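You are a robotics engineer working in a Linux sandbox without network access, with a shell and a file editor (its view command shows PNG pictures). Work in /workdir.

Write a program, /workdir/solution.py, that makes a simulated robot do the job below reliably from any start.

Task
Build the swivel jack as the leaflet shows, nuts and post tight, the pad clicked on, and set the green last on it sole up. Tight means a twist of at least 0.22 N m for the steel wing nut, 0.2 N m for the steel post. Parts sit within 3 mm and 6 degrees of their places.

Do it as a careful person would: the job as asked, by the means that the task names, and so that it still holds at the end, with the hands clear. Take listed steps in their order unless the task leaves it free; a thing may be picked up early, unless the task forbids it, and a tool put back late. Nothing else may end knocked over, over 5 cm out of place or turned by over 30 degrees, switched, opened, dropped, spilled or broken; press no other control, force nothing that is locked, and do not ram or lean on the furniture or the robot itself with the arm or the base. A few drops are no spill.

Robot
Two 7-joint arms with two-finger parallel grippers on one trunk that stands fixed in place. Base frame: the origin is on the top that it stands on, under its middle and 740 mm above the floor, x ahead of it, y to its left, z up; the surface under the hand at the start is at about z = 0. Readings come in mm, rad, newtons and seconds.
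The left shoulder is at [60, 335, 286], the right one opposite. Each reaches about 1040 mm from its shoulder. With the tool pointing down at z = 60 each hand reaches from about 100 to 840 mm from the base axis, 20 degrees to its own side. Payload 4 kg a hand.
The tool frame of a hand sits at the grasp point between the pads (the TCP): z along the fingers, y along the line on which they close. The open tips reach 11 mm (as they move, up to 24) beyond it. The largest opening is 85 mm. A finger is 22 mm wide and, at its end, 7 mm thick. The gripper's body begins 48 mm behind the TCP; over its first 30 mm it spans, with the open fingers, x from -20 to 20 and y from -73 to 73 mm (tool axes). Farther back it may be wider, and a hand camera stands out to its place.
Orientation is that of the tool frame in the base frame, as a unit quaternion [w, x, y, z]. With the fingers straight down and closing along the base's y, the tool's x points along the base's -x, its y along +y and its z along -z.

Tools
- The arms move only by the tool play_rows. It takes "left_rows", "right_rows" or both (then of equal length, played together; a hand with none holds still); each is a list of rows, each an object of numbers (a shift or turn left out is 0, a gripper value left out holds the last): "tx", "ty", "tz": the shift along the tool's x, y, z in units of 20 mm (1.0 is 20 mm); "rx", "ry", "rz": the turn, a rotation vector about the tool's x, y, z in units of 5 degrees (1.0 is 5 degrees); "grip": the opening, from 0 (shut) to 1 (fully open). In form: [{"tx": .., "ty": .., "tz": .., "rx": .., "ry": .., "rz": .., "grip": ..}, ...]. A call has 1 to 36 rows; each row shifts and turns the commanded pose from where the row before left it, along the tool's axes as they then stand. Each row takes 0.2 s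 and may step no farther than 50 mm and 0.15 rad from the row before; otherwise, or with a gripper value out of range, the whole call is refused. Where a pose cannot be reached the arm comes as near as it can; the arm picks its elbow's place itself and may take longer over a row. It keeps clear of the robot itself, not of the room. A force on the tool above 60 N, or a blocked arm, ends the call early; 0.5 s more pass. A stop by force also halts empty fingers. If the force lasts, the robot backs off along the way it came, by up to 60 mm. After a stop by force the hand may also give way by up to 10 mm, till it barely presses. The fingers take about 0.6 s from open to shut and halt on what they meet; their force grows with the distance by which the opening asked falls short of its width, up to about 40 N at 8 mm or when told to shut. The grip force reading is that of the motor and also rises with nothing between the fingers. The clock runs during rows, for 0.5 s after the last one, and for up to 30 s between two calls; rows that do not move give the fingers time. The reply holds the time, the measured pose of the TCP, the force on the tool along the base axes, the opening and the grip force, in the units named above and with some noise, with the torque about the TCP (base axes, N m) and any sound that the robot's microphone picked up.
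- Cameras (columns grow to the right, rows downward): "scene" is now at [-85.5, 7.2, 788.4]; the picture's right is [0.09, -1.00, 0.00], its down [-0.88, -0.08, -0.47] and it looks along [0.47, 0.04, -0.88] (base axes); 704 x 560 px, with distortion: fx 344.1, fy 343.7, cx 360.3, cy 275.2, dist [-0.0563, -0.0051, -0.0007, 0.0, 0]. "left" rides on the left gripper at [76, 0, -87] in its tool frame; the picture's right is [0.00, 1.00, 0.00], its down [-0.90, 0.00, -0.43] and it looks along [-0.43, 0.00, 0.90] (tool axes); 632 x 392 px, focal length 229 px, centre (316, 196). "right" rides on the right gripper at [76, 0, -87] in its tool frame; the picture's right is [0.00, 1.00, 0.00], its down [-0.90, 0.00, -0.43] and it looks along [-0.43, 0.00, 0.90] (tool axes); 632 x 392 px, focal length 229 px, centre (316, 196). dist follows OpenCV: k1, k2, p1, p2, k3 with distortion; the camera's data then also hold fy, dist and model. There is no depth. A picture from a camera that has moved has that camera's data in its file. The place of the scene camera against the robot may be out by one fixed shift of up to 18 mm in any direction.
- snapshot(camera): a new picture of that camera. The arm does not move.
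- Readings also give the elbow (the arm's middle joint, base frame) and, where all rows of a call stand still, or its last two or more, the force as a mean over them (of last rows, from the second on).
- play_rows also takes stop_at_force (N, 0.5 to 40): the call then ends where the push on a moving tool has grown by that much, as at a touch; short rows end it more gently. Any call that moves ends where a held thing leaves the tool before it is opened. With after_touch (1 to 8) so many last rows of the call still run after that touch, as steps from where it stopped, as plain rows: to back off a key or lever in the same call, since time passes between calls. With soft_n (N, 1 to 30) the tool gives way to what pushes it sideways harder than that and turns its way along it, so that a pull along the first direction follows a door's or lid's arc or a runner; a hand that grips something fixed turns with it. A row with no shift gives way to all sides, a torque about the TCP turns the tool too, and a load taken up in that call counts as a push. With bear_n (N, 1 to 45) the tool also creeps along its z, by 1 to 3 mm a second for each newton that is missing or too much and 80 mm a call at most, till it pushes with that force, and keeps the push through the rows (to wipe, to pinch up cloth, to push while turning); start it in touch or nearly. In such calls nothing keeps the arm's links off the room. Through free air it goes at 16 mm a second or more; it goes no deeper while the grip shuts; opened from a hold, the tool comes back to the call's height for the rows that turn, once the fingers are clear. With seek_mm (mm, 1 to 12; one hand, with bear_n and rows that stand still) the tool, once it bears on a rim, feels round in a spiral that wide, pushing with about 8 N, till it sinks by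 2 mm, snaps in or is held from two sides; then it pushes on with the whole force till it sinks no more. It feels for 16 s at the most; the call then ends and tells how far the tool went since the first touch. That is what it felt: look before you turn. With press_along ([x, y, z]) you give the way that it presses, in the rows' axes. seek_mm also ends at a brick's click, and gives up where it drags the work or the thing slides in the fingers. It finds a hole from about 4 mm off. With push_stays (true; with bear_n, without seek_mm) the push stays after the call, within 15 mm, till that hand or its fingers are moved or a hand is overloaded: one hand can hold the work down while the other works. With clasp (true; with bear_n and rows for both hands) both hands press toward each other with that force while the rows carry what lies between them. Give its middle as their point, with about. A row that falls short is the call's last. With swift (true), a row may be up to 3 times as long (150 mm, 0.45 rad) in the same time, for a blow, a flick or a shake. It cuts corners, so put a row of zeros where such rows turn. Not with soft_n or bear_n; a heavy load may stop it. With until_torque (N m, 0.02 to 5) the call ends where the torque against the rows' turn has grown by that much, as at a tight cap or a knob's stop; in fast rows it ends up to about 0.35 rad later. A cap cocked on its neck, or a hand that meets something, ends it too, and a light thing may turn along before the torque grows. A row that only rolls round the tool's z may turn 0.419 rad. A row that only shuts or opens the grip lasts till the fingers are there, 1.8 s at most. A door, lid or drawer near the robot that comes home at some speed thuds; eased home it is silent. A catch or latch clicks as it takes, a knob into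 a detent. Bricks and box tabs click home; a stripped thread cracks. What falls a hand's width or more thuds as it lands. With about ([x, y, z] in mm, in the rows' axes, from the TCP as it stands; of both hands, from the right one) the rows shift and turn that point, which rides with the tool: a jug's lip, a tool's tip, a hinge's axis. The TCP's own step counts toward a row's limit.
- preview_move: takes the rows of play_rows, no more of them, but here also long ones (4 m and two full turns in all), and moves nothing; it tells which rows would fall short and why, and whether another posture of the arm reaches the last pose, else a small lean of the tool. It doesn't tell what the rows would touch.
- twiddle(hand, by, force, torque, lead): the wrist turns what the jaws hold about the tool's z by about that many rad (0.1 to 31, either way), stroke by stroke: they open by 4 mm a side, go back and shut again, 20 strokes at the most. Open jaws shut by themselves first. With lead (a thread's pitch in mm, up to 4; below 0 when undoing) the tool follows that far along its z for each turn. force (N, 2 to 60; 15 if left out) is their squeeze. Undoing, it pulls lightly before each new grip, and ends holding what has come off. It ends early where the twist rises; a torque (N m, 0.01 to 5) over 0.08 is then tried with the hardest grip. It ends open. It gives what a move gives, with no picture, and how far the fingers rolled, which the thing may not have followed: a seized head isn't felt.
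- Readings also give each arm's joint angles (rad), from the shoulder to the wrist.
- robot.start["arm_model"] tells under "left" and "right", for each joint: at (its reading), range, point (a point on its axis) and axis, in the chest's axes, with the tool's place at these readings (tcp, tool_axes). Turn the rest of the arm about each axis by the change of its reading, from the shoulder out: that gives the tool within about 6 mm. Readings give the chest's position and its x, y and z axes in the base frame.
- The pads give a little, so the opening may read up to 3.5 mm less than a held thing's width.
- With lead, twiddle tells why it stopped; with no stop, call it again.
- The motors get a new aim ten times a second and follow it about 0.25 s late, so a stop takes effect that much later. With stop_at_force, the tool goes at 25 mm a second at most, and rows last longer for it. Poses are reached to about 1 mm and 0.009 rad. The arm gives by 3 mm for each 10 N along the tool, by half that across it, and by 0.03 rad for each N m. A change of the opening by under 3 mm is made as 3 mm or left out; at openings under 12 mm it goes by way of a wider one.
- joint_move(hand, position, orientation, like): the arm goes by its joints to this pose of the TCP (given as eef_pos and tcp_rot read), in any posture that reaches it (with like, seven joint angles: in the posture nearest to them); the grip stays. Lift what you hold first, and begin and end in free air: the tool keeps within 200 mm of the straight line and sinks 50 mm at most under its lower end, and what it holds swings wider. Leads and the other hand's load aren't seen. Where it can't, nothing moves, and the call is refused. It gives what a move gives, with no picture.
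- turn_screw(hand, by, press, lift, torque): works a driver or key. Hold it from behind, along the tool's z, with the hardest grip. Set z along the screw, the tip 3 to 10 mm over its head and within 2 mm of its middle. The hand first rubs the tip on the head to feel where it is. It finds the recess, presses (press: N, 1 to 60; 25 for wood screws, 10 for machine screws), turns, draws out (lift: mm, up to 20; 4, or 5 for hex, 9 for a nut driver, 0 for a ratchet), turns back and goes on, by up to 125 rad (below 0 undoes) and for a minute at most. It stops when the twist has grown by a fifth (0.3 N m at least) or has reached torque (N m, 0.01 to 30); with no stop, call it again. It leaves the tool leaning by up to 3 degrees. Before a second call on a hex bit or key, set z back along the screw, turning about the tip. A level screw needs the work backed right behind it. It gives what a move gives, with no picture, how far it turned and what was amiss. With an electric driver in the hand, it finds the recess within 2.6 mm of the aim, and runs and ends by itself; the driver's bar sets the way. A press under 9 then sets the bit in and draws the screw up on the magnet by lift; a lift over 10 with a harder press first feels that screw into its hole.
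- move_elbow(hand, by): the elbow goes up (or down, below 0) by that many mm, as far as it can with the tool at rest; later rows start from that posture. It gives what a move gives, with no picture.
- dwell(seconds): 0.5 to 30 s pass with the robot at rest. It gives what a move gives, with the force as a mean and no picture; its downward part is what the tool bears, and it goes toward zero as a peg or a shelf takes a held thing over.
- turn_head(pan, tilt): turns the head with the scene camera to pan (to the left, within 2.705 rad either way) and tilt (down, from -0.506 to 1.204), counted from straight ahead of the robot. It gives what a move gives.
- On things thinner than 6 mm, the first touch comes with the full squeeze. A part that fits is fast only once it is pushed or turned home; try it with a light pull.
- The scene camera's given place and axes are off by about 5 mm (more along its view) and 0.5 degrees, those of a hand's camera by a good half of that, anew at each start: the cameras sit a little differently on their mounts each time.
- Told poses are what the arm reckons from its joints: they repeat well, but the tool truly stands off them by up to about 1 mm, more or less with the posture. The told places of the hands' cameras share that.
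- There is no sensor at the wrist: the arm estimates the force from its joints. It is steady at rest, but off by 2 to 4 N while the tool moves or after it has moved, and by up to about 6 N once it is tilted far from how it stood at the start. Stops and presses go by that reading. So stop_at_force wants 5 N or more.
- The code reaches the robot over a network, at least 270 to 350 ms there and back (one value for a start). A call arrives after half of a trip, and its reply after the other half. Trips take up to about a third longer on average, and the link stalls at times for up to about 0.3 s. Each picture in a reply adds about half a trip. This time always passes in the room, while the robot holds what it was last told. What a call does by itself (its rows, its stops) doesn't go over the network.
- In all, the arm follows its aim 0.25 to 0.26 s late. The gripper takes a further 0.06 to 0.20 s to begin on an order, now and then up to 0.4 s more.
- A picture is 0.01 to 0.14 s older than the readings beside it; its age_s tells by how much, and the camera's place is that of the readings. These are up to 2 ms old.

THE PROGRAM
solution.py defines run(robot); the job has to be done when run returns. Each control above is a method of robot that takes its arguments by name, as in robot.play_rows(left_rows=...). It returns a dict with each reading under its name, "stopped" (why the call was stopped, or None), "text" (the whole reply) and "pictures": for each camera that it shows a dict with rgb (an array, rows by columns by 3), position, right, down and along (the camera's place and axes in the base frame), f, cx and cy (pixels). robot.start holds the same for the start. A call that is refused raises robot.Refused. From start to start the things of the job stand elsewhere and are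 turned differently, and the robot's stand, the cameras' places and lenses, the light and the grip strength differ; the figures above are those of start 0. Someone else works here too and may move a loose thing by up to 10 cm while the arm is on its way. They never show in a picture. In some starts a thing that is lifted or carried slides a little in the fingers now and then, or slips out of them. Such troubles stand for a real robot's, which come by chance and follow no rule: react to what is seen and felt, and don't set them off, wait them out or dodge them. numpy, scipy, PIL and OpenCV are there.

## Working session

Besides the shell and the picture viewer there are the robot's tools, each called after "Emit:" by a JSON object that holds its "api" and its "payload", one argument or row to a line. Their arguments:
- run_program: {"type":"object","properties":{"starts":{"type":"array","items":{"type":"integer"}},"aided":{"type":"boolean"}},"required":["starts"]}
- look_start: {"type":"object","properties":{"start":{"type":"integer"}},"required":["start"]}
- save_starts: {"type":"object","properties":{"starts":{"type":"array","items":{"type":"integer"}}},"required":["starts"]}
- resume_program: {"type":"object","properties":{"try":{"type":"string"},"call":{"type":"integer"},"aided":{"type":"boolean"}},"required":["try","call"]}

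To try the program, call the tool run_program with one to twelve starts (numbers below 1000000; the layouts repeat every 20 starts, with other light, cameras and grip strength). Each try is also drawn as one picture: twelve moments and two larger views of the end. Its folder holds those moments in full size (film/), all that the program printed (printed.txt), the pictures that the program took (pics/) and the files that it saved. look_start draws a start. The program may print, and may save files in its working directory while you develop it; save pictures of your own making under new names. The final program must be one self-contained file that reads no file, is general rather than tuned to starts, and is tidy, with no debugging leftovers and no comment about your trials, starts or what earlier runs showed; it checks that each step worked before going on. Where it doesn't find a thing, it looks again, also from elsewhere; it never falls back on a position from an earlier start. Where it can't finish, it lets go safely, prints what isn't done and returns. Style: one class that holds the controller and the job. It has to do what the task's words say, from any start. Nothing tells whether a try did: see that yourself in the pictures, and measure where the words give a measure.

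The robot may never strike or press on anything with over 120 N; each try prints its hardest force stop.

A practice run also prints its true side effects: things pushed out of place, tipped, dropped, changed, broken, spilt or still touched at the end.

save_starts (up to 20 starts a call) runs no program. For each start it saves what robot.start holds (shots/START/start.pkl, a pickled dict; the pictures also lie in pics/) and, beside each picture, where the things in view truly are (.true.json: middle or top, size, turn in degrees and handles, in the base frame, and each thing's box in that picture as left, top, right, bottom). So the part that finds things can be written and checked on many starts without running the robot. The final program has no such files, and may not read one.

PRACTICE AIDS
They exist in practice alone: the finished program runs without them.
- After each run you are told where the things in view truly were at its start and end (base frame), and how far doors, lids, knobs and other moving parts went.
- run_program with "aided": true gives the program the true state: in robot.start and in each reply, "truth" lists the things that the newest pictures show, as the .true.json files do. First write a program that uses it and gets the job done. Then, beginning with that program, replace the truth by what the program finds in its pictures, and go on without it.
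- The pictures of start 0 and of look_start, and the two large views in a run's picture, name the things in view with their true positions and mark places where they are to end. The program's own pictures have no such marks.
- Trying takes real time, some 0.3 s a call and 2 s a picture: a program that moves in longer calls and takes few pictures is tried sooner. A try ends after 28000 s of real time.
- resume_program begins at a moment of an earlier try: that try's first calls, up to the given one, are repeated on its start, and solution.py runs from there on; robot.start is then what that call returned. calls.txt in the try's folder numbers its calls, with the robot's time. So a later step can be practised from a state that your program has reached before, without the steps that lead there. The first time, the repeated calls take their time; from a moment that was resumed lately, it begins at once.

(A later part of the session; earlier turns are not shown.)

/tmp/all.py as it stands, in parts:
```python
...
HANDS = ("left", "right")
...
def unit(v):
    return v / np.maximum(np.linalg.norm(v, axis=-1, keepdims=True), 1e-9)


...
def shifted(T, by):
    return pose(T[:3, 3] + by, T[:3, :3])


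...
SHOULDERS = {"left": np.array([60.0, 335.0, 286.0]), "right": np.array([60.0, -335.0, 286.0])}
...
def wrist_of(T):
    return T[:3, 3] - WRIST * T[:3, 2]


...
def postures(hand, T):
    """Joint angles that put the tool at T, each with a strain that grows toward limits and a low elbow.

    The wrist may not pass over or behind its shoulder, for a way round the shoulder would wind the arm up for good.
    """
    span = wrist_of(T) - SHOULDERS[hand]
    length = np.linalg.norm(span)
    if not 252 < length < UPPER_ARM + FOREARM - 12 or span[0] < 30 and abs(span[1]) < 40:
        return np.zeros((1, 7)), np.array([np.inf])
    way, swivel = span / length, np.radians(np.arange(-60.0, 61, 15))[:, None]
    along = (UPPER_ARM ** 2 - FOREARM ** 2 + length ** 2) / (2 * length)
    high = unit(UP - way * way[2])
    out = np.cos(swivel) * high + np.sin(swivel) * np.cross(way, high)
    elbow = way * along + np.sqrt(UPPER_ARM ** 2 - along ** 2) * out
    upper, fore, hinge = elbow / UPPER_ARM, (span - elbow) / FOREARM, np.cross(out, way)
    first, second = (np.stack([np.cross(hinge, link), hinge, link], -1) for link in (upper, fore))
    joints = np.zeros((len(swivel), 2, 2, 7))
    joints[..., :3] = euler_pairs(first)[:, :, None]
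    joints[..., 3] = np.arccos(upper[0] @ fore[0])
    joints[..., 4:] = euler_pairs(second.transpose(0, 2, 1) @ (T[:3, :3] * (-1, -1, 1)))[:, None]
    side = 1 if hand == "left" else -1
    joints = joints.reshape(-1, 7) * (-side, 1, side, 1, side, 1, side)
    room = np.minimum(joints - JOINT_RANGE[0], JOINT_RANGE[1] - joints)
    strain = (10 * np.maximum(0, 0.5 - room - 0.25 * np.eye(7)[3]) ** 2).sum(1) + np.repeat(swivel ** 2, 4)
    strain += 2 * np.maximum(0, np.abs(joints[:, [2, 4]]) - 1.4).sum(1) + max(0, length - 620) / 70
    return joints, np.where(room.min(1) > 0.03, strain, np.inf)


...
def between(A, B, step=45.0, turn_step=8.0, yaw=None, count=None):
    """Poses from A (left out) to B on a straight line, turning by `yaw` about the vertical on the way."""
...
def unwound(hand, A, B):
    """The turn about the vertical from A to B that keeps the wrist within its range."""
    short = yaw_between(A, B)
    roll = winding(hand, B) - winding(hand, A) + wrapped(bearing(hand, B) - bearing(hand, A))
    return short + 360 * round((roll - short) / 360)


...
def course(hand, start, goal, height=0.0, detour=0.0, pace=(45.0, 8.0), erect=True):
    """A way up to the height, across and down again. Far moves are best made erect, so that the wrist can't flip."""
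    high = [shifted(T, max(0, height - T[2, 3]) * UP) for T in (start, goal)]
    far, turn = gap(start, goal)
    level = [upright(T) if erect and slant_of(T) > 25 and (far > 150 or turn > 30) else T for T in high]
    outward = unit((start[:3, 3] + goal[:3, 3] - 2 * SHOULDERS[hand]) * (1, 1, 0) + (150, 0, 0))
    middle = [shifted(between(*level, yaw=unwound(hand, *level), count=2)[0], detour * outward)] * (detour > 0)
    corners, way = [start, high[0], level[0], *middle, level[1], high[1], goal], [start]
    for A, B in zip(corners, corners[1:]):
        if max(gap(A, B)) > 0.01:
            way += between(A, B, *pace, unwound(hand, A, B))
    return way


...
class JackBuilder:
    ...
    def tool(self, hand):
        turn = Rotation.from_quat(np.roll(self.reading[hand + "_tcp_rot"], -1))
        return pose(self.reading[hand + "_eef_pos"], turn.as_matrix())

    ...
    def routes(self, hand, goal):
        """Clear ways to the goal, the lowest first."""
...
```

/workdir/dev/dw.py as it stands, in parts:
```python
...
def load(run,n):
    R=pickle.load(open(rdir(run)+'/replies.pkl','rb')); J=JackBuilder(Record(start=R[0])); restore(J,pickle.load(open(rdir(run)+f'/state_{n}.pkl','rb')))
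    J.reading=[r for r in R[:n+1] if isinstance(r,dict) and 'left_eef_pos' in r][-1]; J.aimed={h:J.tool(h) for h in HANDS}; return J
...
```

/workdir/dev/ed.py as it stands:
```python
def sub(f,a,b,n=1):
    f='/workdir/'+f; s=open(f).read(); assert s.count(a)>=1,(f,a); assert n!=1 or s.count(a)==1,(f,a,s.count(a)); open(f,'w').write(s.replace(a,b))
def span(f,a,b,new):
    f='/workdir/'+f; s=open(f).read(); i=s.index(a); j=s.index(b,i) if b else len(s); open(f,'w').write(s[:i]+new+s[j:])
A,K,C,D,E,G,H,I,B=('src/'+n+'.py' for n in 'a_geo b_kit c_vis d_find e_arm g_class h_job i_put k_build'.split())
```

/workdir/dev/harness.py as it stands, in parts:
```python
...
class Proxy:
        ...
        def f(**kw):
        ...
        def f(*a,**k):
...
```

```bash
cd /workdir && cat > /tmp/e1.py <<'E'
exec(open('/workdir/dev/ed.py').read())
sub(E,'span[0] < 30 and abs(span[1]) < 40:','max(span[0], abs(span[1])) < 90:')
sub(E,'''    outward = unit((start[:3, 3] + goal[:3, 3] - 2 * SHOULDERS[hand]) * (1, 1, 0) + (150, 0, 0))
    middle = [shifted(between(*level, yaw=unwound(hand, *level), count=2)[0], detour * outward)] * (detour > 0)
''','''    first, last = ((T[:3, 3] - SHOULDERS[hand]) * (1, 1, 0) for T in (start, goal))
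    halfway, outward = (first + last) / 2, unit(unit(first) + unit(last) + (0.4, 0, 0))
    bulge = (np.linalg.norm(halfway) + detour) * outward - halfway
    middle = [shifted(between(*level, yaw=unwound(hand, *level), count=2)[0], bulge)] * (detour > 0)
''')
sub(E,'''    """A way up to the height, across and down again. Far moves are best made erect, so that the wrist can't flip."""
''','''    """A way up to the height, across with a detour round the shoulder, and down again.

    Far moves are best made erect, so that the wrist can't flip.
    """
''')
E
python3 /tmp/e1.py; awk 'length>120' src/*.py
cat > /tmp/rt.py <<'E'
exec(open('/workdir/dev/dw.py').read())
import re
# every recorded long move of the survey and later must still have a route
for run in sys.argv[1:]:
    R=pickle.load(open(f'runs/{run}/replies.pkl','rb')); sts=sorted(int(f.split('_')[-1][:-4]) for f in glob.glob(f'runs/{run}/state_*.pkl')); J=load(run,sts[0]); J.things=J.things[:1]; last=R[0]; bad=[]; n=0; prev=None
    for i,r in enumerate(R):
        if isinstance(r,dict) and 'left_eef_pos' in r:
            for h in HANDS:
                if r.get('kw',{}).get(h+'_rows') and prev=='preview_move':
                    J.reading=r; goal=J.tool(h); J.reading=last; J.aimed={k:J.tool(k) for k in HANDS}
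                    if min(np.hypot(*(wrist_of(T)-SHOULDERS[h])[:2]) for T in course(h,J.aimed[h],goal))<170:
                        n+=1; w=next(J.routes(h,goal),None)
                        bad.append((i,None) if w is None else (i,round(max(T[2,3] for T in w)),round(min(np.hypot(*(T[:3,3]-SHOULDERS[h])[:2]) for T in w))))
            last=r
        prev=r.get('name') if isinstance(r,dict) else None
    print(run,n,bad)
E
python3 /tmp/rt.py 044_start180 038_start120 040_start60 044_start169 044_start176 042_start156 044_start168 038_start126 044_start172 043_start164
```

```text
044_start180 6 [(14, 211, 140), (17, None), (19, None), (43, 218, 158), (46, 218, 158), (475, None)]
038_start120 8 [(13, 393, 114), (17, 330, 160), (41, 219, 158), (44, 218, 158), (585, 148, 220), (620, 343, 130), (623, 291, 130), (631, 164, 156)]
040_start60 22 [(14, 330, 159), (17, 330, 157), (42, 218, 157), (45, 217, 157), (117, 218, 160), (120, 218, 160), (141, 217, 160), (144, 217, 160), (203, 218, 161), (206, 217, 161), (227, 218, 166), (230, 218, 166), (258, 287, 270), (261, 203, 272), (267, 218, 162), (270, 217, 162), (340, 291, 269), (343, 205, 272), (349, 218, 165), (352, 218, 165), (419, 218, 169), (422, 218, 169)]
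044_start169 4 [(14, 219, 162), (17, 219, 162), (39, 218, 158), (42, 218, 158)]
044_start176 1 [(594, 290, 194)]
042_start156 4 [(57, 290, 229), (628, 290, 194), (655, 289, 154), (664, 332, 168)]
044_start168 5 [(28, 290, 270), (31, 205, 270), (37, 219, 162), (40, 219, 162), (449, 291, 166)]
038_start126 1 [(17, 330, 186)]
044_start172 0 []
043_start164 16 [(40, 218, 168), (392, 290, 221), (395, 292, 220), (586, 217, 169), (607, 329, 170), (610, 329, 161), (662, 218, 166), (720, 218, 170), (723, 218, 165), (787, 205, 273), (793, 218, 166), (796, 218, 163), (853, 289, 272), (856, 204, 272), (862, 218, 163), (865, 218, 162)]
```

```bash
cd /workdir; ls; wc -l src/*.py; cat /tmp/rt.py; diff -r src src_044 | head -250
```

```text
dev
final_041.py
pics
runs
shots
solution.py
src
src_013
src_014
src_015
src_016
src_017
src_019
src_021
src_024
src_028
src_031
src_038
src_041
src_044
start0
states
view
   182 src/a_geo.py
   161 src/b_kit.py
   151 src/c_vis.py
   130 src/d_find.py
   184 src/e_arm.py
   386 src/g_class.py
   312 src/h_job.py
   709 src/i_put.py
   125 src/k_build.py
     4 src/z_run.py
  2344 total
exec(open('/workdir/dev/dw.py').read())
import re
# every recorded long move of the survey and later must still have a route
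for run in sys.argv[1:]:
    R=pickle.load(open(f'runs/{run}/replies.pkl','rb')); sts=sorted(int(f.split('_')[-1][:-4]) for f in glob.glob(f'runs/{run}/state_*.pkl')); J=load(run,sts[0]); J.things=J.things[:1]; last=R[0]; bad=[]; n=0; prev=None
    for i,r in enumerate(R):
        if isinstance(r,dict) and 'left_eef_pos' in r:
            for h in HANDS:
                if r.get('kw',{}).get(h+'_rows') and prev=='preview_move':
                    J.reading=r; goal=J.tool(h); J.reading=last; J.aimed={k:J.tool(k) for k in HANDS}
                    if min(np.hypot(*(wrist_of(T)-SHOULDERS[h])[:2]) for T in course(h,J.aimed[h],goal))<170:
                        n+=1; w=next(J.routes(h,goal),None)
                        bad.append((i,None) if w is None else (i,round(max(T[2,3] for T in w)),round(min(np.hypot(*(T[:3,3]-SHOULDERS[h])[:2]) for T in w))))
            last=r
        prev=r.get('name') if isinstance(r,dict) else None
    print(run,n,bad)
diff -r src/b_kit.py src_044/b_kit.py
146d145
< SWINGING = "swivel arm", "index pin", "sleeve", "spacer", "saddle", "pad"
diff -r src/d_find.py src_044/d_find.py
26,29d25
< def sampled(picture, pixels, how=cv2.INTER_LINEAR):
<     return cv2.remap(picture, *pixels.T[:, None].astype(np.float32), how)
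< 
< 
diff -r src/e_arm.py src_044/e_arm.py
61c61
<     if not 252 < length < UPPER_ARM + FOREARM - 12 or max(span[0], abs(span[1])) < 90:
---
>     if not 252 < length < UPPER_ARM + FOREARM - 12 or span[0] < 30 and abs(span[1]) < 40:
140,143c140
<     """A way up to the height, across with a detour round the shoulder, and down again.
< 
<     Far moves are best made erect, so that the wrist can't flip.
<     """
---
>     """A way up to the height, across and down again. Far moves are best made erect, so that the wrist can't flip."""
147,150c144,145
<     first, last = ((T[:3, 3] - SHOULDERS[hand]) * (1, 1, 0) for T in (start, goal))
<     halfway, outward = (first + last) / 2, unit(unit(first) + unit(last) + (0.4, 0, 0))
<     bulge = (np.linalg.norm(halfway) + detour) * outward - halfway
<     middle = [shifted(between(*level, yaw=unwound(hand, *level), count=2)[0], bulge)] * (detour > 0)
---
>     outward = unit((start[:3, 3] + goal[:3, 3] - 2 * SHOULDERS[hand]) * (1, 1, 0) + (150, 0, 0))
>     middle = [shifted(between(*level, yaw=unwound(hand, *level), count=2)[0], detour * outward)] * (detour > 0)
diff -r src/g_class.py src_044/g_class.py
376c376
<                     shine = sampled(view.tones, label).mean()
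---
>                     shine = cv2.remap(view.tones, *label.T[:, None].astype(np.float32), cv2.INTER_LINEAR).mean()
diff -r src/i_put.py src_044/i_put.py
104,108c104
<         """Measures a built part again where it sits on the bed. The swivel arm swings, a little even when locked."""
<         def swung(turns, doubt):
<             poses = [twisted(T, 0, turn * UP, apply(self.bed.T, (SPINDLE, 0, 0))) for turn in turns]
<             return max([T, *poses], key=lambda S: edge_support(shape, S, [view], others) + doubt * (S is T))
< 
---
>         """Measures a built part again where it sits on the bed. The swivel arm may have swung round."""
113,115c109,110
<             T = swung(range(-60, 61), 0.08)
<         if thing.name in SWINGING:
<             T = swung(np.arange(-2.4, 2.5, 0.4), 0.05)
---
>             T = T @ spin(max(range(-60, 61), key=lambda turn: edge_support(shape, T @ spin(turn), [view], others)
>                              - 0.08 * bool(turn)))
343,347d337
<     def hub_bare(self, view):
<         """Whether the swivel arm's paint shows where the collar should lie."""
<         ring = apply(self.bed.T, turned((12, 58), x=SPINDLE))
<         return (sampled(view.colours, project(view, ring)[0], cv2.INTER_NEAREST) == TEAL).mean() > 0.5
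< 
350,351c340
<         built = {thing.name: thing for thing in self.built()}
<         arm, collar = built["swivel arm"], built.get("collar")
---
>         arm = next(thing for thing in self.things if thing.name == "swivel arm")
357c346
<         for hand, grip in grips[:1] + grips:
---
>         for hand, grip in grips:
363,366d351
<             if self.knows(collar) and self.hub_bare(view):  # a jolt that throws the collar off also lifts the hub
<                 self.forget(collar)
<                 self.press_hub(arm, hand, arm.T)
<                 continue
373c358,359
<             if self.width(hand) > 10:
---
>             found = self.width(hand) > 10
>             if found:
377,384c363,366
<             elif abs(swivel) < 4:  # it has dropped in by itself, and the fingers bring it to the middle of its play
<                 self.set_opening(hand, 45)
<                 self.glide(hand, shifted(goal, 2 * UP), 3, stop_at_force=9)
<                 self.set_opening(hand, 0)
<                 self.glide(hand, goal, 1, stop_at_force=9)
<             found = self.width(hand) > 10
<             self.set_opening(hand, 45)
<             self.rise(hand, 70)
---
>                 self.set_opening(hand, 30)
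>             else:  # it has dropped in by itself, and the shut tips press it home
>                 self.glide(hand, shifted(arc[0], -9 * UP), 1.2, stop_at_force=12)
>             self.rise(hand, 60)
386c368
<                 arm.built, arm.on_bed = True, home
---
>                 arm.on_bed = home
460d441
<         self.make_way(hand)
514d494
<         self.make_way(hand)
diff -r src/k_build.py src_044/k_build.py
97,98c97
<         over_hub = self.place_on(foot, 0, 0, 50, 17)
<         collar = self.fit_part("collar", over_hub)
---
>         self.fit_part("collar", self.place_on(foot, 0, 0, 50, 17))
101,102d99
<         if not self.knows(collar):
<             self.fit_part("collar", over_hub)
```

```bash
cd /workdir; cat src/e_arm.py
```

```text
# ---------------------------------------------------------------- the arms and hands

SHOULDERS = {"left": np.array([60.0, 335.0, 286.0]), "right": np.array([60.0, -335.0, 286.0])}
UPPER_ARM, FOREARM, WRIST = 420.8, 314.4, 309.5
JOINT_RANGE = np.array([[-3.05, -2.19, -3.05, 0.04, -3.05, -2.04, -3.05], [3.05, 2.19, 3.05, 2.53, 3.05, 2.04, 3.05]])
CAMERA = np.array([76.0, 0.0, -87.0])
FULLY_OPEN = 85.0
GIVE = 0.3  # mm per newton along the tool
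LEANS = [0] + [side * lean for lean in (12, 24, 36, 43, 50, 66, 78, 90, 102, 114, 126) for side in (1, -1)]
FROM_ABOVE, FROM_BEFORE, FROM_BEHIND = (-20, 0, -35, 15), (-55, -45), (25, 15)  # the hand's leans for a view


def partner(hand):
    return "right" if hand == "left" else "left"


def finger_tip(width):
    """How far the tips reach beyond the TCP at this opening."""
    return np.sqrt(57.15 ** 2 - (width / 2 - 5.8) ** 2) - 32.8


@lru_cache(maxsize=None)
def hand_model(width):
    half, tip, knuckle = width / 2, finger_tip(width), 65 + width / 8.5
    finger = [(half, tip), (half + 7, tip), (half + 13, tip - 30), (half, tip - 38)]
    links = [(half + 3, tip - 38), (half + 16, tip - 28), (half + 35, tip - 40), (knuckle, -57), (knuckle, -85),
             (12, -85), (12, -60)]
    pieces = [[(x, side * y, z) for y, z in outline for x in (-thick, thick)]
              for outline, thick in ((finger, 11), (links, 20)) for side in (-1, 1)]
    pieces += [np.vstack([box((-20, 20), (-42, 42), (-47,)), turned((42, -66), (42, -160), sides=12)]),
               turned((50, -160), (50, -360), sides=12), box((44, 102), (-19, 19), (-130, -72)),
               box((-60, -30), (-28, 28), (-118, -68)), box((30, 85), (-49, 49), (-162, -124))]
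    shape = model([(GREY, piece) for piece in pieces], step=9)
    shape.in_view = Record(solids=shape.solids[:5], corners=shape.corners)
    return shape


def hand_shape(width):
    return hand_model(int(np.clip(round(width), 0, FULLY_OPEN)))


def wrist_of(T):
    return T[:3, 3] - WRIST * T[:3, 2]


def euler_pairs(M):
    """Both z-y-z angle triples of each rotation."""
    a, c = np.arctan2(M[:, 1, 2], M[:, 0, 2]), np.arctan2(M[:, 2, 1], -M[:, 2, 0])
    b = np.arccos(np.clip(M[:, 2, 2], -1, 1))
    both = np.stack([np.c_[a, b, c], np.c_[a + np.pi, -b, c + np.pi]], 1)
    return (both + np.pi) % (2 * np.pi) - np.pi


def postures(hand, T):
    """Joint angles that put the tool at T, each with a strain that grows toward limits and a low elbow.

    The wrist may not pass over or behind its shoulder, for a way round the shoulder would wind the arm up for good.
    """
    span = wrist_of(T) - SHOULDERS[hand]
    length = np.linalg.norm(span)
    if not 252 < length < UPPER_ARM + FOREARM - 12 or max(span[0], abs(span[1])) < 90:
        return np.zeros((1, 7)), np.array([np.inf])
    way, swivel = span / length, np.radians(np.arange(-60.0, 61, 15))[:, None]
    along = (UPPER_ARM ** 2 - FOREARM ** 2 + length ** 2) / (2 * length)
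    high = unit(UP - way * way[2])
    out = np.cos(swivel) * high + np.sin(swivel) * np.cross(way, high)
    elbow = way * along + np.sqrt(UPPER_ARM ** 2 - along ** 2) * out
    upper, fore, hinge = elbow / UPPER_ARM, (span - elbow) / FOREARM, np.cross(out, way)
    first, second = (np.stack([np.cross(hinge, link), hinge, link], -1) for link in (upper, fore))
    joints = np.zeros((len(swivel), 2, 2, 7))
    joints[..., :3] = euler_pairs(first)[:, :, None]
    joints[..., 3] = np.arccos(upper[0] @ fore[0])
    joints[..., 4:] = euler_pairs(second.transpose(0, 2, 1) @ (T[:3, :3] * (-1, -1, 1)))[:, None]
    side = 1 if hand == "left" else -1
    joints = joints.reshape(-1, 7) * (-side, 1, side, 1, side, 1, side)
    room = np.minimum(joints - JOINT_RANGE[0], JOINT_RANGE[1] - joints)
    strain = (10 * np.maximum(0, 0.5 - room - 0.25 * np.eye(7)[3]) ** 2).sum(1) + np.repeat(swivel ** 2, 4)
    strain += 2 * np.maximum(0, np.abs(joints[:, [2, 4]]) - 1.4).sum(1) + max(0, length - 620) / 70
    return joints, np.where(room.min(1) > 0.03, strain, np.inf)


def strain_at(hand, *poses):
    return max(postures(hand, T)[1].min() for T in poses)


def wrapped(angle):
    return (angle + 180) % 360 - 180


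def yaw_between(A, B):
    """The turn about the vertical that brings A nearest to B."""
    R = B[:3, :3] @ A[:3, :3].T
    return np.degrees(np.arctan2(R[1, 0] - R[0, 1], R[0, 0] + R[1, 1]))


def bearing(hand, T):
    return heading(wrist_of(T) - SHOULDERS[hand])


def winding(hand, T):
    """About how far the wrist is rolled from the middle of its range, where the camera faces outward."""
    return wrapped(yaw_between(pointing_down(180), T) - bearing(hand, T))


def overwound(hand, T):
    return max(0, abs(winding(hand, T)) - 140) / 15


def between(A, B, step=45.0, turn_step=8.0, yaw=None, count=None):
    """Poses from A (left out) to B on a straight line, turning by `yaw` about the vertical on the way."""
    yaw = yaw_between(A, B) if yaw is None else yaw
    rest, shift = turn_between(spin(yaw) @ A, B), B[:3, 3] - A[:3, 3]
    count = count or max(1, np.ceil(max(np.linalg.norm(shift) / step, (abs(yaw) + np.linalg.norm(rest)) / turn_step)))
    return [pose(A[:3, 3] + t * shift, (spin(t * yaw) @ A @ pose(turn=t * rest))[:3, :3])
            for t in np.arange(1, count + 1) / count]


def unwound(hand, A, B):
    """The turn about the vertical from A to B that keeps the wrist within its range."""
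    short = yaw_between(A, B)
    roll = winding(hand, B) - winding(hand, A) + wrapped(bearing(hand, B) - bearing(hand, A))
    return short + 360 * round((roll - short) / 360)


def upright(T):
    return twisted(T, 0, tip_over(T[:3, 2], -UP), T[:3, 3])


def finger_under(T):
    """Whether the tool leans so that one finger is under what it holds."""
    return abs(T[2, 1]) > 0.6


def drawn_up(T, by):
    """The tool moved up by that much, at first in the plane of its fingers so that they slip off what they flank."""
    return shifted(T, min(by, 45) * unit(UP - T[2, 1] * T[:3, 1]) + max(0, by - 45) * UP)


def course(hand, start, goal, height=0.0, detour=0.0, pace=(45.0, 8.0), erect=True):
    """A way up to the height, across with a detour round the shoulder, and down again.

    Far moves are best made erect, so that the wrist can't flip.
    """
    high = [shifted(T, max(0, height - T[2, 3]) * UP) for T in (start, goal)]
    far, turn = gap(start, goal)
    level = [upright(T) if erect and slant_of(T) > 25 and (far > 150 or turn > 30) else T for T in high]
    first, last = ((T[:3, 3] - SHOULDERS[hand]) * (1, 1, 0) for T in (start, goal))
    halfway, outward = (first + last) / 2, unit(unit(first) + unit(last) + (0.4, 0, 0))
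    bulge = (np.linalg.norm(halfway) + detour) * outward - halfway
    middle = [shifted(between(*level, yaw=unwound(hand, *level), count=2)[0], bulge)] * (detour > 0)
    corners, way = [start, high[0], level[0], *middle, level[1], high[1], goal], [start]
    for A, B in zip(corners, corners[1:]):
        if max(gap(A, B)) > 0.01:
            way += between(A, B, *pace, unwound(hand, A, B))
    return way


def rolled(T, angle, step=23.0):
    """Poses that roll the tool about its own z, clockwise as seen from behind."""
    count = np.ceil(abs(angle) / step)
    return [T @ spin(angle * i / count) for i in np.arange(1, count + 1)]


def part_way(A, B, share):
    return A @ pose(share * (inverse(A) @ B)[:3, 3], share * turn_between(A, B))


def rows_through(poses):
    """The rows of play_rows that lead from the first pose through the others."""
    steps = [np.r_[(inverse(A) @ B)[:3, 3] / 20, turn_between(A, B) / 5] for A, B in zip(poses, poses[1:])]
    return [dict(zip(("tx", "ty", "tz", "rx", "ry", "rz"), step.round(5).tolist())) for step in steps]


def parked(hand, reach=410, height=290, lean=0, aside=48):
    outward = spin(aside if hand == "left" else -aside)
    return shifted(outward @ pose((reach, 0, height)) @ pointing_down(180, lean), SHOULDERS[hand] * (1, 1, 0))


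def viewing(point, yaw, lean, distance):
    """The tool's pose from which its camera sees the point well clear of the fingers."""
    T = pointing_down(yaw, lean)
    return shifted(T, point - apply(T, CAMERA + distance * unit(np.array([-0.25, 0.0, 1.0]))))
```

```bash
cd /workdir; cat src/g_class.py
```

```text
class JackBuilder:
    """The controller for both arms, and the job. A step that cannot be done raises RuntimeError."""

    def __init__(self, robot):
        self.robot, self.reading = robot, robot.start
        self.mount = {camera: np.eye(4) for camera in (*HANDS, "scene")}
        self.wood = {}
        self.fixtures = [(TRUNK, np.eye(4))]
        self.bed, self.things = None, []
        self.held = dict.fromkeys(HANDS)
        self.aimed = {hand: self.tool(hand) for hand in HANDS}
        self.lost = {name: [] for name in KINDS}
        self.shunned, self.empty, self.snapped = [], [], False

    # ------------------------------------------------------------ readings and moves

    def tool(self, hand):
        turn = Rotation.from_quat(np.roll(self.reading[hand + "_tcp_rot"], -1))
        return pose(self.reading[hand + "_eef_pos"], turn.as_matrix())

    def width(self, hand):
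        return self.reading[hand + "_gripper_width"]

    def force(self, hand):
        return np.array(self.reading[hand + "_wrist_force"])

    def call(self, control, **arguments):
        """Runs a control of the robot; returns why it was stopped or refused, if it was."""
        try:
            self.reading = getattr(self.robot, control)(**arguments)
        except self.robot.Refused as refusal:
            return f"refused: {refusal}"
        if "hand" in arguments:
            self.aimed[arguments["hand"]] = self.tool(arguments["hand"])
        self.snapped |= "snap" in str(self.reading.get("heard"))
        return self.reading["stopped"]

    def follow(self, hand, way, opening=None, **options):
        """Moves the tool through the poses and keeps track of the commanded one, on which rows build."""
        for first in range(0, len(way), 36):
            leg = [self.aimed[hand], *way[first:first + 36]]
            rows = rows_through(leg)
            if opening is not None:
                rows[0]["grip"] = float(np.clip(opening / FULLY_OPEN, 0, 1))
            stopped = self.call("play_rows", **{hand + "_rows": rows}, **options)
            stopped = stopped or "out of reach" in self.reading["text"] and "out of reach"
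            now = self.tool(hand)
            if stopped and "on the row's line" in stopped:
                self.aimed[hand] = min((T for A, B in zip(leg, leg[1:]) for T in between(A, B, 0.2, 0.5)),
                                       key=lambda T: sum(gap(T, now)))
            elif "bear_n" in options and not stopped:
                drawn = now if "seek_mm" in options else leg[-1]
                self.aimed[hand] = shifted(drawn, ((now - drawn)[2, 3] - GIVE * self.force(hand)[2]) * UP)
            elif stopped or max(gap(leg[-1], now)) > 25:
                self.aimed[hand] = now
            else:
                free = not options and max(gap(leg[0], leg[-1])) > 8
                self.aimed[hand] = part_way(leg[-1], now, 0.4 * free)
            if stopped:
                if "left the tool" in stopped:
                    self.holding(hand)
                return stopped
        return None

    def glide(self, hand, goal, step=20.0, **options):
        return self.follow(hand, between(self.aimed[hand], goal, step), **options)

    def rise(self, hand, by, step=20.0):
        return self.glide(hand, shifted(self.aimed[hand], by * UP), step)

    def set_opening(self, hand, width):
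        self.follow(hand, [self.aimed[hand]], width)

    def obstacles(self, *but):
        return self.fixtures + [(thing.shape, thing.T) for thing in self.things
                                if thing.hand is None and not any(thing is other for other in but)]

    def room(self, hand, T, enough):
        """The clearance of the hand, with what it holds, if it stood at T."""
        others, thing, other = self.obstacles(), self.held[hand], partner(hand)
        others.append((hand_shape(self.width(other)), self.tool(other)))
        if self.held[other]:
            others.append((self.held[other].shape, self.tool(other) @ self.held[other].in_hand))
        least = clearance(hand_shape(self.width(hand)), T, others, enough)
        return min(least, clearance(thing.shape, T @ thing.in_hand, others, enough)) if thing else least

    def routes(self, hand, goal):
        """Clear ways to the goal, the lowest first."""
        start, heavy = self.aimed[hand], self.held[hand] and self.held[hand].shape.radius > 100
        at_ends = min(self.room(hand, T, 30) for T in (start, goal))
        at_ends = min(at_ends - 1, 0.7 * at_ends)
        heights = 0, *max(start[2, 3], goal[2, 3]) + np.array([0, 35, 70, 120, 180, 250])
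        for erect, height, detour in product((True, False), heights, (0, 130)):
            way = course(hand, start, goal, height, detour, (25.0, 5.0) if heavy else (45.0, 8.0), erect)
            if all(strain_at(hand, T) < np.inf and self.room(hand, T, 21) >= min(20, at_ends + min(
                    np.linalg.norm((T - end)[:2, 3]) for end in (start, goal)) / 8) for T in way[1:]):
                yield way

    def in_reach(self, hand, way):
        """Whether the arm, from its present posture, follows the whole way."""
        stride = -(-len(way) // 36)
        rows = rows_through([*way[:-1:stride], way[-1]])
        try:
            return "every row is in reach" in self.robot.preview_move(**{hand + "_rows": rows})["text"]
        except self.robot.Refused:
            return False

    def go(self, hand, goal, then=(), opening=None):
        for way in islice(self.routes(hand, goal), 3):
            if self.in_reach(hand, [*way, goal, *then]):
                return not self.follow(hand, way[1:] or way, opening) and self.arrive(hand, goal)
        return False

    def arrive(self, hand, goal):
        """Makes up for what the rows of a long way have fallen short of the goal."""
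        if 4 < max(gap(self.tool(hand), goal)) < 15:
            self.aimed[hand] = self.tool(hand)
            self.glide(hand, goal)
        return max(gap(self.tool(hand), goal)) < 5

    def travel(self, hand, goal, then=(), opening=None):
        """Goes through free air to the goal, in a posture that also reaches the poses `then`."""
        self.untwist(hand, 2.3)
        self.raise_elbow(hand)
        return (self.go(hand, goal, then, opening) or self.unroll(hand) and self.go(hand, goal, then, opening)
                or self.untwist(hand, 1.4) and self.go(hand, goal, then, opening))

    def unroll(self, hand):
        """Turns a wrist that is near the end of its roll back toward the middle."""
        roll = self.reading[hand + "_joint angles"][6] * (1 if hand == "left" else -1)
        way = rolled(self.aimed[hand], -75 * np.sign(roll), 15)
        return abs(roll) > 2.2 and all(self.room(hand, T, 11) > 10 for T in way) and not self.follow(hand, way)

    def raise_elbow(self, hand, beyond=80):
        """Lifts an elbow that has swung far to the side."""
        way = unit(wrist_of(self.tool(hand)) - SHOULDERS[hand])
        elbow = self.reading[hand + "_elbow"] - SHOULDERS[hand]
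        out = elbow - elbow @ way * way
        sunk = np.linalg.norm(out) * np.hypot(*way[:2]) - out[2]
        if sunk > beyond:
            self.call("move_elbow", hand=hand, by=min(float(sunk), 400.0))

    def untwist(self, hand, beyond):
        """Brings an arm whose shoulder or wrist is wound up beyond that angle back into its plain posture.

        The joints are moved where the upper arm is nearly upright and the wrist nearly straight.
        """
        joints = self.reading[hand + "_joint angles"]
        if max(abs(joints[0]), abs(joints[2]), abs(joints[4]) + 0.7 * (joints[5] < 0)) < beyond:
            return False
        T = parked(hand, 550, 330, -42)
        if not any(self.go(hand, S) for S in (T, *(parked(hand, aside=aside) for aside in (48, 20, -5)))):
            return False
        joints, strain = postures(hand, T)
        return not self.call("joint_move", hand=hand, position=T[:3, 3].tolist(), like=joints[strain.argmin()].tolist(),
                             orientation=np.roll(Rotation.from_matrix(T[:3, :3]).as_quat(), 1).tolist())

    def park(self, hand):
        if gap(self.tool(hand), parked(hand))[0] > 30 and self.travel(hand, parked(hand)):
            if self.untwist(hand, 1.8):
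                self.go(hand, parked(hand))
            self.raise_elbow(hand, 10)

    def make_way(self, hand):
        self.park(partner(hand))

    # ------------------------------------------------------------ looking

    def view_of(self, camera, picture):
        rgb, centre = np.ascontiguousarray(picture["rgb"]), np.array([picture["cx"], picture["cy"]]) - 0.5
        axes = np.column_stack([picture["right"], picture["down"], picture["along"]])
        told = pose(picture["position"], Rotation.from_matrix(axes).as_matrix())
        if "dist" in picture:
            lens = np.array([[picture["f"], 0, centre[0]], [0, picture["f"], centre[1]], [0, 0, 1]])
            rgb = cv2.undistort(rgb, lens, np.array(picture["dist"], float))
        view = Record(told=told, T=told @ self.mount[camera], f=picture["f"], centre=centre, chroma=chroma(rgb),
                      tones=cv2.GaussianBlur(np.sqrt(rgb.astype(np.float32) / 255), (0, 0), 0.6), promise=0.0)
        fingers = np.zeros(rgb.shape[:2], np.uint8)
        if camera in HANDS:
            paint(fingers, hand_shape(self.width(camera)).in_view, self.tool(camera), view, value=1)
        view.free = cv2.dilate(fingers, np.ones((5, 5), np.uint8)) == 0
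        view.plates = view.bare = np.zeros_like(view.free)
        if camera not in self.wood:
            self.wood[camera] = wood_tint(view)
        view.colours = colours_of(view.chroma - self.wood[camera])
        return view

    def look(self, camera):
        return self.view_of(camera, self.robot.snapshot(camera=camera)["pictures"][camera])

    def look_at(self, hand, point, yaws=None, distance=270.0, leans=FROM_ABOVE):
        """A view of the point from one of these sides, or None if the hand gets to none."""
        now = yaw_between(pointing_down(0), self.tool(hand))
        options = []
        for (i, yaw), (k, lean) in product(enumerate(yaws or now + np.array([0, 30, -30, 60, -60, 100, -100, 180])),
                                           enumerate(leans)):
            T = viewing(point, yaw, lean, distance)
            awkward = 9 * (abs(winding(hand, T)) > 155) + max(0, -60 - wrist_of(T)[0]) / 10
            options.append((strain_at(hand, T) + 0.3 * i + 0.3 * k + awkward, T))
        options = [T for cost, T in sorted(options, key=lambda option: option[0])
                   if cost < np.inf and self.room(hand, T, 25) >= 25]
        for T in options[:3]:
            if self.travel(hand, T, opening=None if self.held[hand] else FULLY_OPEN):
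                return self.look(hand)
        return None

    def pinpoint(self, hand, shape, T, view, others):
        """The shape's pose near T in this view, and the camera's own share in it.

        That share turns with the hand, so a second view after a quarter turn tells it from the true place.
        """
        start, first, slack = self.aimed[hand], self.tool(hand), (2, 2, 0.01, 0.01, 0.01, 0.01)
        T = fit(shape, T, [view], slack, (4, 3, 2, 2), others())
        sides = [twisted(start, 0, turn * UP, T[:3, 3]) for turn in (90, -90)]
        if not any(self.go(hand, side) for side in sorted(sides, key=lambda side: abs(winding(hand, side)))):
            return T, np.zeros(3)
        second = fit(shape, T, [self.look(hand)], slack, (4, 3, 2, 2), others())
        turn = spin(yaw_between(first, self.tool(hand)))[:2, :2]
        share = np.r_[np.linalg.solve(np.eye(2) - turn, (T - second)[:2, 3]), 0]
        self.go(hand, start)
        return T, share * (np.linalg.norm(share) < 3.5)

    def floor_under(self, points, margin=0.0, sunk=False):
        """The height of the bench, the board or whatever else bears at each point. The swivel arm has room under it."""
        level = np.zeros(len(points))
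        plates = [(thing.shape, thing.T) for thing in self.built() if thing.name in PLATES]
        for shape, T in plates + self.fixtures[1:3 if sunk else 4]:
            piece = shape.solids[0]
            local = apply(inverse(T), points) * (1, 1, 0) + piece.corners.mean(0) * UP
            under = (points[:, 2] < T[2, 3]) & (shape is KINDS["swivel arm"])
            bears = (distance_to(piece, local) < margin) & ~under
            level = np.maximum(level, bears * (T[2, 3] + piece.corners[:, 2].max()))
        return level

    def settled(self, shape, T, spread=1.0):
        """T lowered or raised until the shape, or that share of its spread, rests on what is under it."""
        middle = apply(T, shape.middle)
        points = middle + (apply(T, shape.skin) - middle) * (spread, spread, 1)
        in_holder = shape is KINDS["brass pin"] and tilt_of(T) < 10
        return shifted(T, (self.floor_under(points, -2.5, in_holder) - points[:, 2]).max() * UP)

    def likeness(self, shape, T, views, others):
        """How well colour and edges in the views speak for the shape at T, from 0 to 1."""
        colour = [colour_match(shape, T, view, evidence_of(view, shape.colour, others), 1)[0] for view in views]
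        return np.mean(colour) * edge_support(shape, T, views, others) if views else 0.0

    def showing(self, shape, T, views, others, count=3):
        """The nearest of the views that show most of the shape."""
        points = apply(T, shape.skin[::7])
        scored = [(np.linalg.norm(view.T[:3, 3] - T[:3, 3]) / share ** 2, view) for view in views
                  for share in [unhidden(view, points, others).mean()] if share > 0.45]
        return [view for _, view in sorted(scored, key=lambda pair: pair[0])[:count]]

    def measure(self, shape, T, views, others, thorough=False):
        """The likeness and the pose of a loose part near T: flat on its floor, or else leaning."""
        flat, others = T, in_the_way(shape, T, views, others)
        for reaches in ((6, 4), (3, 2, 2)):
            flat = self.settled(shape, self.levelled(shape, flat))
            flat = fit(shape, flat, views, (9, 9, 0.1, 0.1, 0.1, 20), reaches, others)
        found = [((0.9 if tumbled(shape, flat) else 1.1) * self.likeness(shape, flat, views, others), flat)]
        if len(views) > 1 or shape.radius > 50:
            starts = [T]
            if thorough:
                body, leans = apply(flat, shape.body), np.array([28, 58]) * min(1, 50 / shape.radius)
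                starts += [self.settled(shape, twisted(flat, 0, spin(way)[:3, 0] * lean, body))
                           for way in range(0, 360, 90) for lean in leans]
            for start in starts:
                leaning = fit(shape, start, views, (9, 9, 6, 20, 20, 20), (7, 5, 4, 3, 2, 2), others)
                resting, level = self.settled(shape, leaning), self.levelled(shape, leaning)
                turned_over = shape.twin and gap(level, flat)[1] > 60
                if gap(resting, leaning)[0] < 3.5 and gap(level, leaning)[1] > 4 and not turned_over:
                    found.append((self.likeness(shape, leaning, views, others), resting))
        return max(found, key=lambda pair: pair[0])

    @staticmethod
    def levelled(shape, T):
        """T tipped into the nearest way in which the shape rests on a flat floor."""
        own = [pose(turn=rest)[2, :3] for rest in (*shape.rests, shape.twin or UPRIGHT)] + [-UP] * shape.reversible
        ups = [T[:3, :3] @ up for up in own]
        if not shape.period:
            ups = [up[2] * T[:3, 2] + abs(up[0]) * unit(UP - T[2, 2] * T[:3, 2]) for up in own]
        elif shape.period == 180:
            ups += [T[:3, :3] @ (up * (-1, -1, 1)) for up in own]
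        return twisted(T, 0, tip_over(max(ups, key=lambda up: up[2]), UP), apply(T, shape.middle))

    def guesses(self, shape, view, evidence, pixel):
        """The likeliest poses of the shape over a patch of its colour, for each way in which it may rest."""
        best, raised = [], self.floor_under(on_level(view, [pixel], 70))[0]
        for rest in shape.rests:
            span, found = shape.period if rest in (UPRIGHT, UPSIDE_DOWN) else 180 if shape.reversible else 360, []
            for yaw, z in product(range(0, max(span, 1), 20 if shape.radius < 40 else 10), {0, raised * (raised > 40)}):
                T = spin(yaw) @ pose(z * UP, rest)
                for _ in range(2):
                    centre = apply(T, shape.body)
                    T = self.settled(shape, shifted(T, on_level(view, pixel, centre[2]) - centre), 0.4)
                centre = apply(T, shape.body)
                at, depth = project(view, centre)
                score, shift = colour_match(shape, T, view, evidence, int(min(shape.radius, 30) * view.f / depth))
                found.append((score, shifted(T, on_level(view, at + shift, centre[2]) - centre)))
            found.sort(key=lambda pair: -pair[0])
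            best += [(score - 0.1 * k, T) for k, (score, T) in enumerate(found[:2]) if score > 0.3]
        return [T for score, T in best if score > max(score for score, _ in best) - 0.2]

    def candidates(self, names, views, others):
        """Likely poses of parts of one colour, best first, as (likeness in one view, name, pose)."""
        patches, tried, found = [], [], []
        for view in views:
            evidence = evidence_of(view, KINDS[names[0]].colour, others)
            for pixel, area in blobs(view, evidence):
                at = on_level(view, pixel, 20)
                if 50 < area < 30000 and (np.abs(at[:2] - (300, 110)) < (360, 640)).all():
                    patches.append((np.linalg.norm(at - view.T[:3, 3]) / area ** 0.25, at, area, pixel, view, evidence))
        for _, at, area, pixel, view, evidence in sorted(patches, key=lambda patch: patch[0]):
            if sum(np.linalg.norm(at - earlier) < 25 for earlier in tried) < 2:
                tried.append(at)
                for name in dict.fromkeys(names):
                    shape = KINDS[name]
                    for T in self.guesses(shape, view, evidence, pixel) if 0.1 < area / shape.radius ** 2 < 7 else ():
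                        T = fit(shape, T, [view], (9, 9, 0.1, 0.1, 0.1, 20), (5, 3, 2))
                        score = colour_match(shape, T, view, evidence, 1)[0] * edge_support(shape, T, [view], others)
                        found.append((score * (0.5 if tumbled(shape, T) else 1), name, T))
        return sorted(found, key=lambda entry: -entry[0])

    def bar(self, shape, at, strictness):
        """The likeness that a part needs to count as seen there.

        Shadows on the bed, the print on the board's tag and the robot's own feet look like steel.
        A spot where the fingers got nothing is suspect.
        """
        local = apply(inverse(self.bed.T), at)[:2]
        deceptive = ((np.abs(local) < (125, 70)).all() or shape.radius < 35 and (np.abs(local - TAG) < (62, 16)).all()
                     or min(distance_to(piece, at) for piece in TRUNK.solids) < 15)
        misses = sum(np.linalg.norm(at - spot) < 25 for spot in self.empty)
        return strictness * (shape.least + 0.1 * (shape.colour == GREY and deceptive)) + 0.06 * misses

    def spot(self, names, views, strictness=1.0):
        """Adds the named parts to the known things wherever the views show them."""
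        for colour in (GREEN, TEAL, RED, GOLD, GREY):
            wanted, others, patches = [name for name in names if KINDS[name].colour == colour], self.obstacles(), []
            for score, name, T in self.candidates(wanted, views, others) if wanted else ():
                shape, at = KINDS[name], apply(T, KINDS[name].middle)
                rivals = [patch for patch in patches if np.linalg.norm(patch.at - at) < 20 + shape.radius / 3]
                seen = self.showing(shape, T, views, others) if score > shape.least / 3 else []
                if seen and len(rivals) < 4 and not any(patch.score > max(0.4, 1.5 * score) for patch in rivals):
                    score, T = self.measure(shape, T, seen, others)
                    patches.append(Record(name=name, shape=shape, T=T, at=at, views=seen, score=score))
            for patch in sorted(patches, key=lambda patch: -patch.score):
                taken = any(distance_to(piece, apply(inverse(thing.T), patch.at)) < 5 for thing in self.things
                            if thing.hand is None and not thing.built for piece in thing.shape.solids)
                if patch.name in wanted and patch.score > patch.shape.least / 3 and not taken:
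                    if patch.score < 0.35:
                        patch.score, patch.T = self.measure(patch.shape, patch.T, patch.views, others, True)
                    if patch.score > self.bar(patch.shape, patch.at, strictness):
                        wanted.remove(patch.name)
                        self.things = [thing for thing in self.things if thing.name != patch.name or thing.score]
                        self.things.append(Record(**vars(patch), hand=None, built=False))

    def built(self):
        return [thing for thing in self.things if thing.built]

    def missing(self):
        known = [thing.name for thing in self.things if thing.score]
        return [name for name in KINDS for _ in range(1 + (name in PAIRS) - known.count(name))]

    def find_bed(self, view):
        """The bed's pose from the patch of its size and colour, or None."""
        evidence, found = evidence_of(view, GREY, ()), [(0.12, None)]
        for pixel, area in blobs(view, evidence):
            if 15000 < area < 70000:
                middle = on_level(view, pixel, BED_LEVEL + 10) - 10 * UP
                turns = [shifted(spin(yaw), middle) for yaw in range(0, 180, 10)]
                T = max(turns, key=lambda T: colour_match(BED, T, view, evidence)[0])
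                for end in (0, 180):
                    T = fit(BED, T @ spin(end), [view], (30, 30, 0.1, 0.1, 0.1, 10), (12, 8, 5, 3, 2))
                    label = project(view, apply(T, [(x, -58, 10) for x in range(50, 112, 4)]))[0]
                    shine = sampled(view.tones, label).mean()
                    found.append((self.likeness(BED, T, [view], ()) + 0.2 * (shine - 0.7), T))
        return max(found, key=lambda pair: pair[0])[1]

    def set_out(self, T):
        """Lays out the bed and what stands around it."""
        self.bed = Record(name="bed", shape=BED, T=T, score=1.0, hand=None, built=True)
        self.things = [self.bed]
        board = pose(T[:3, 3] + (BOARD_TOP - BED_LEVEL) * UP, (0, 0, heading(T[:3, 0])))
        self.fixtures = [(TRUNK, np.eye(4))] + [(shape, board) for shape in (BOARD, RACK, HOLDER, LEAFLET, FLANNEL)]
```

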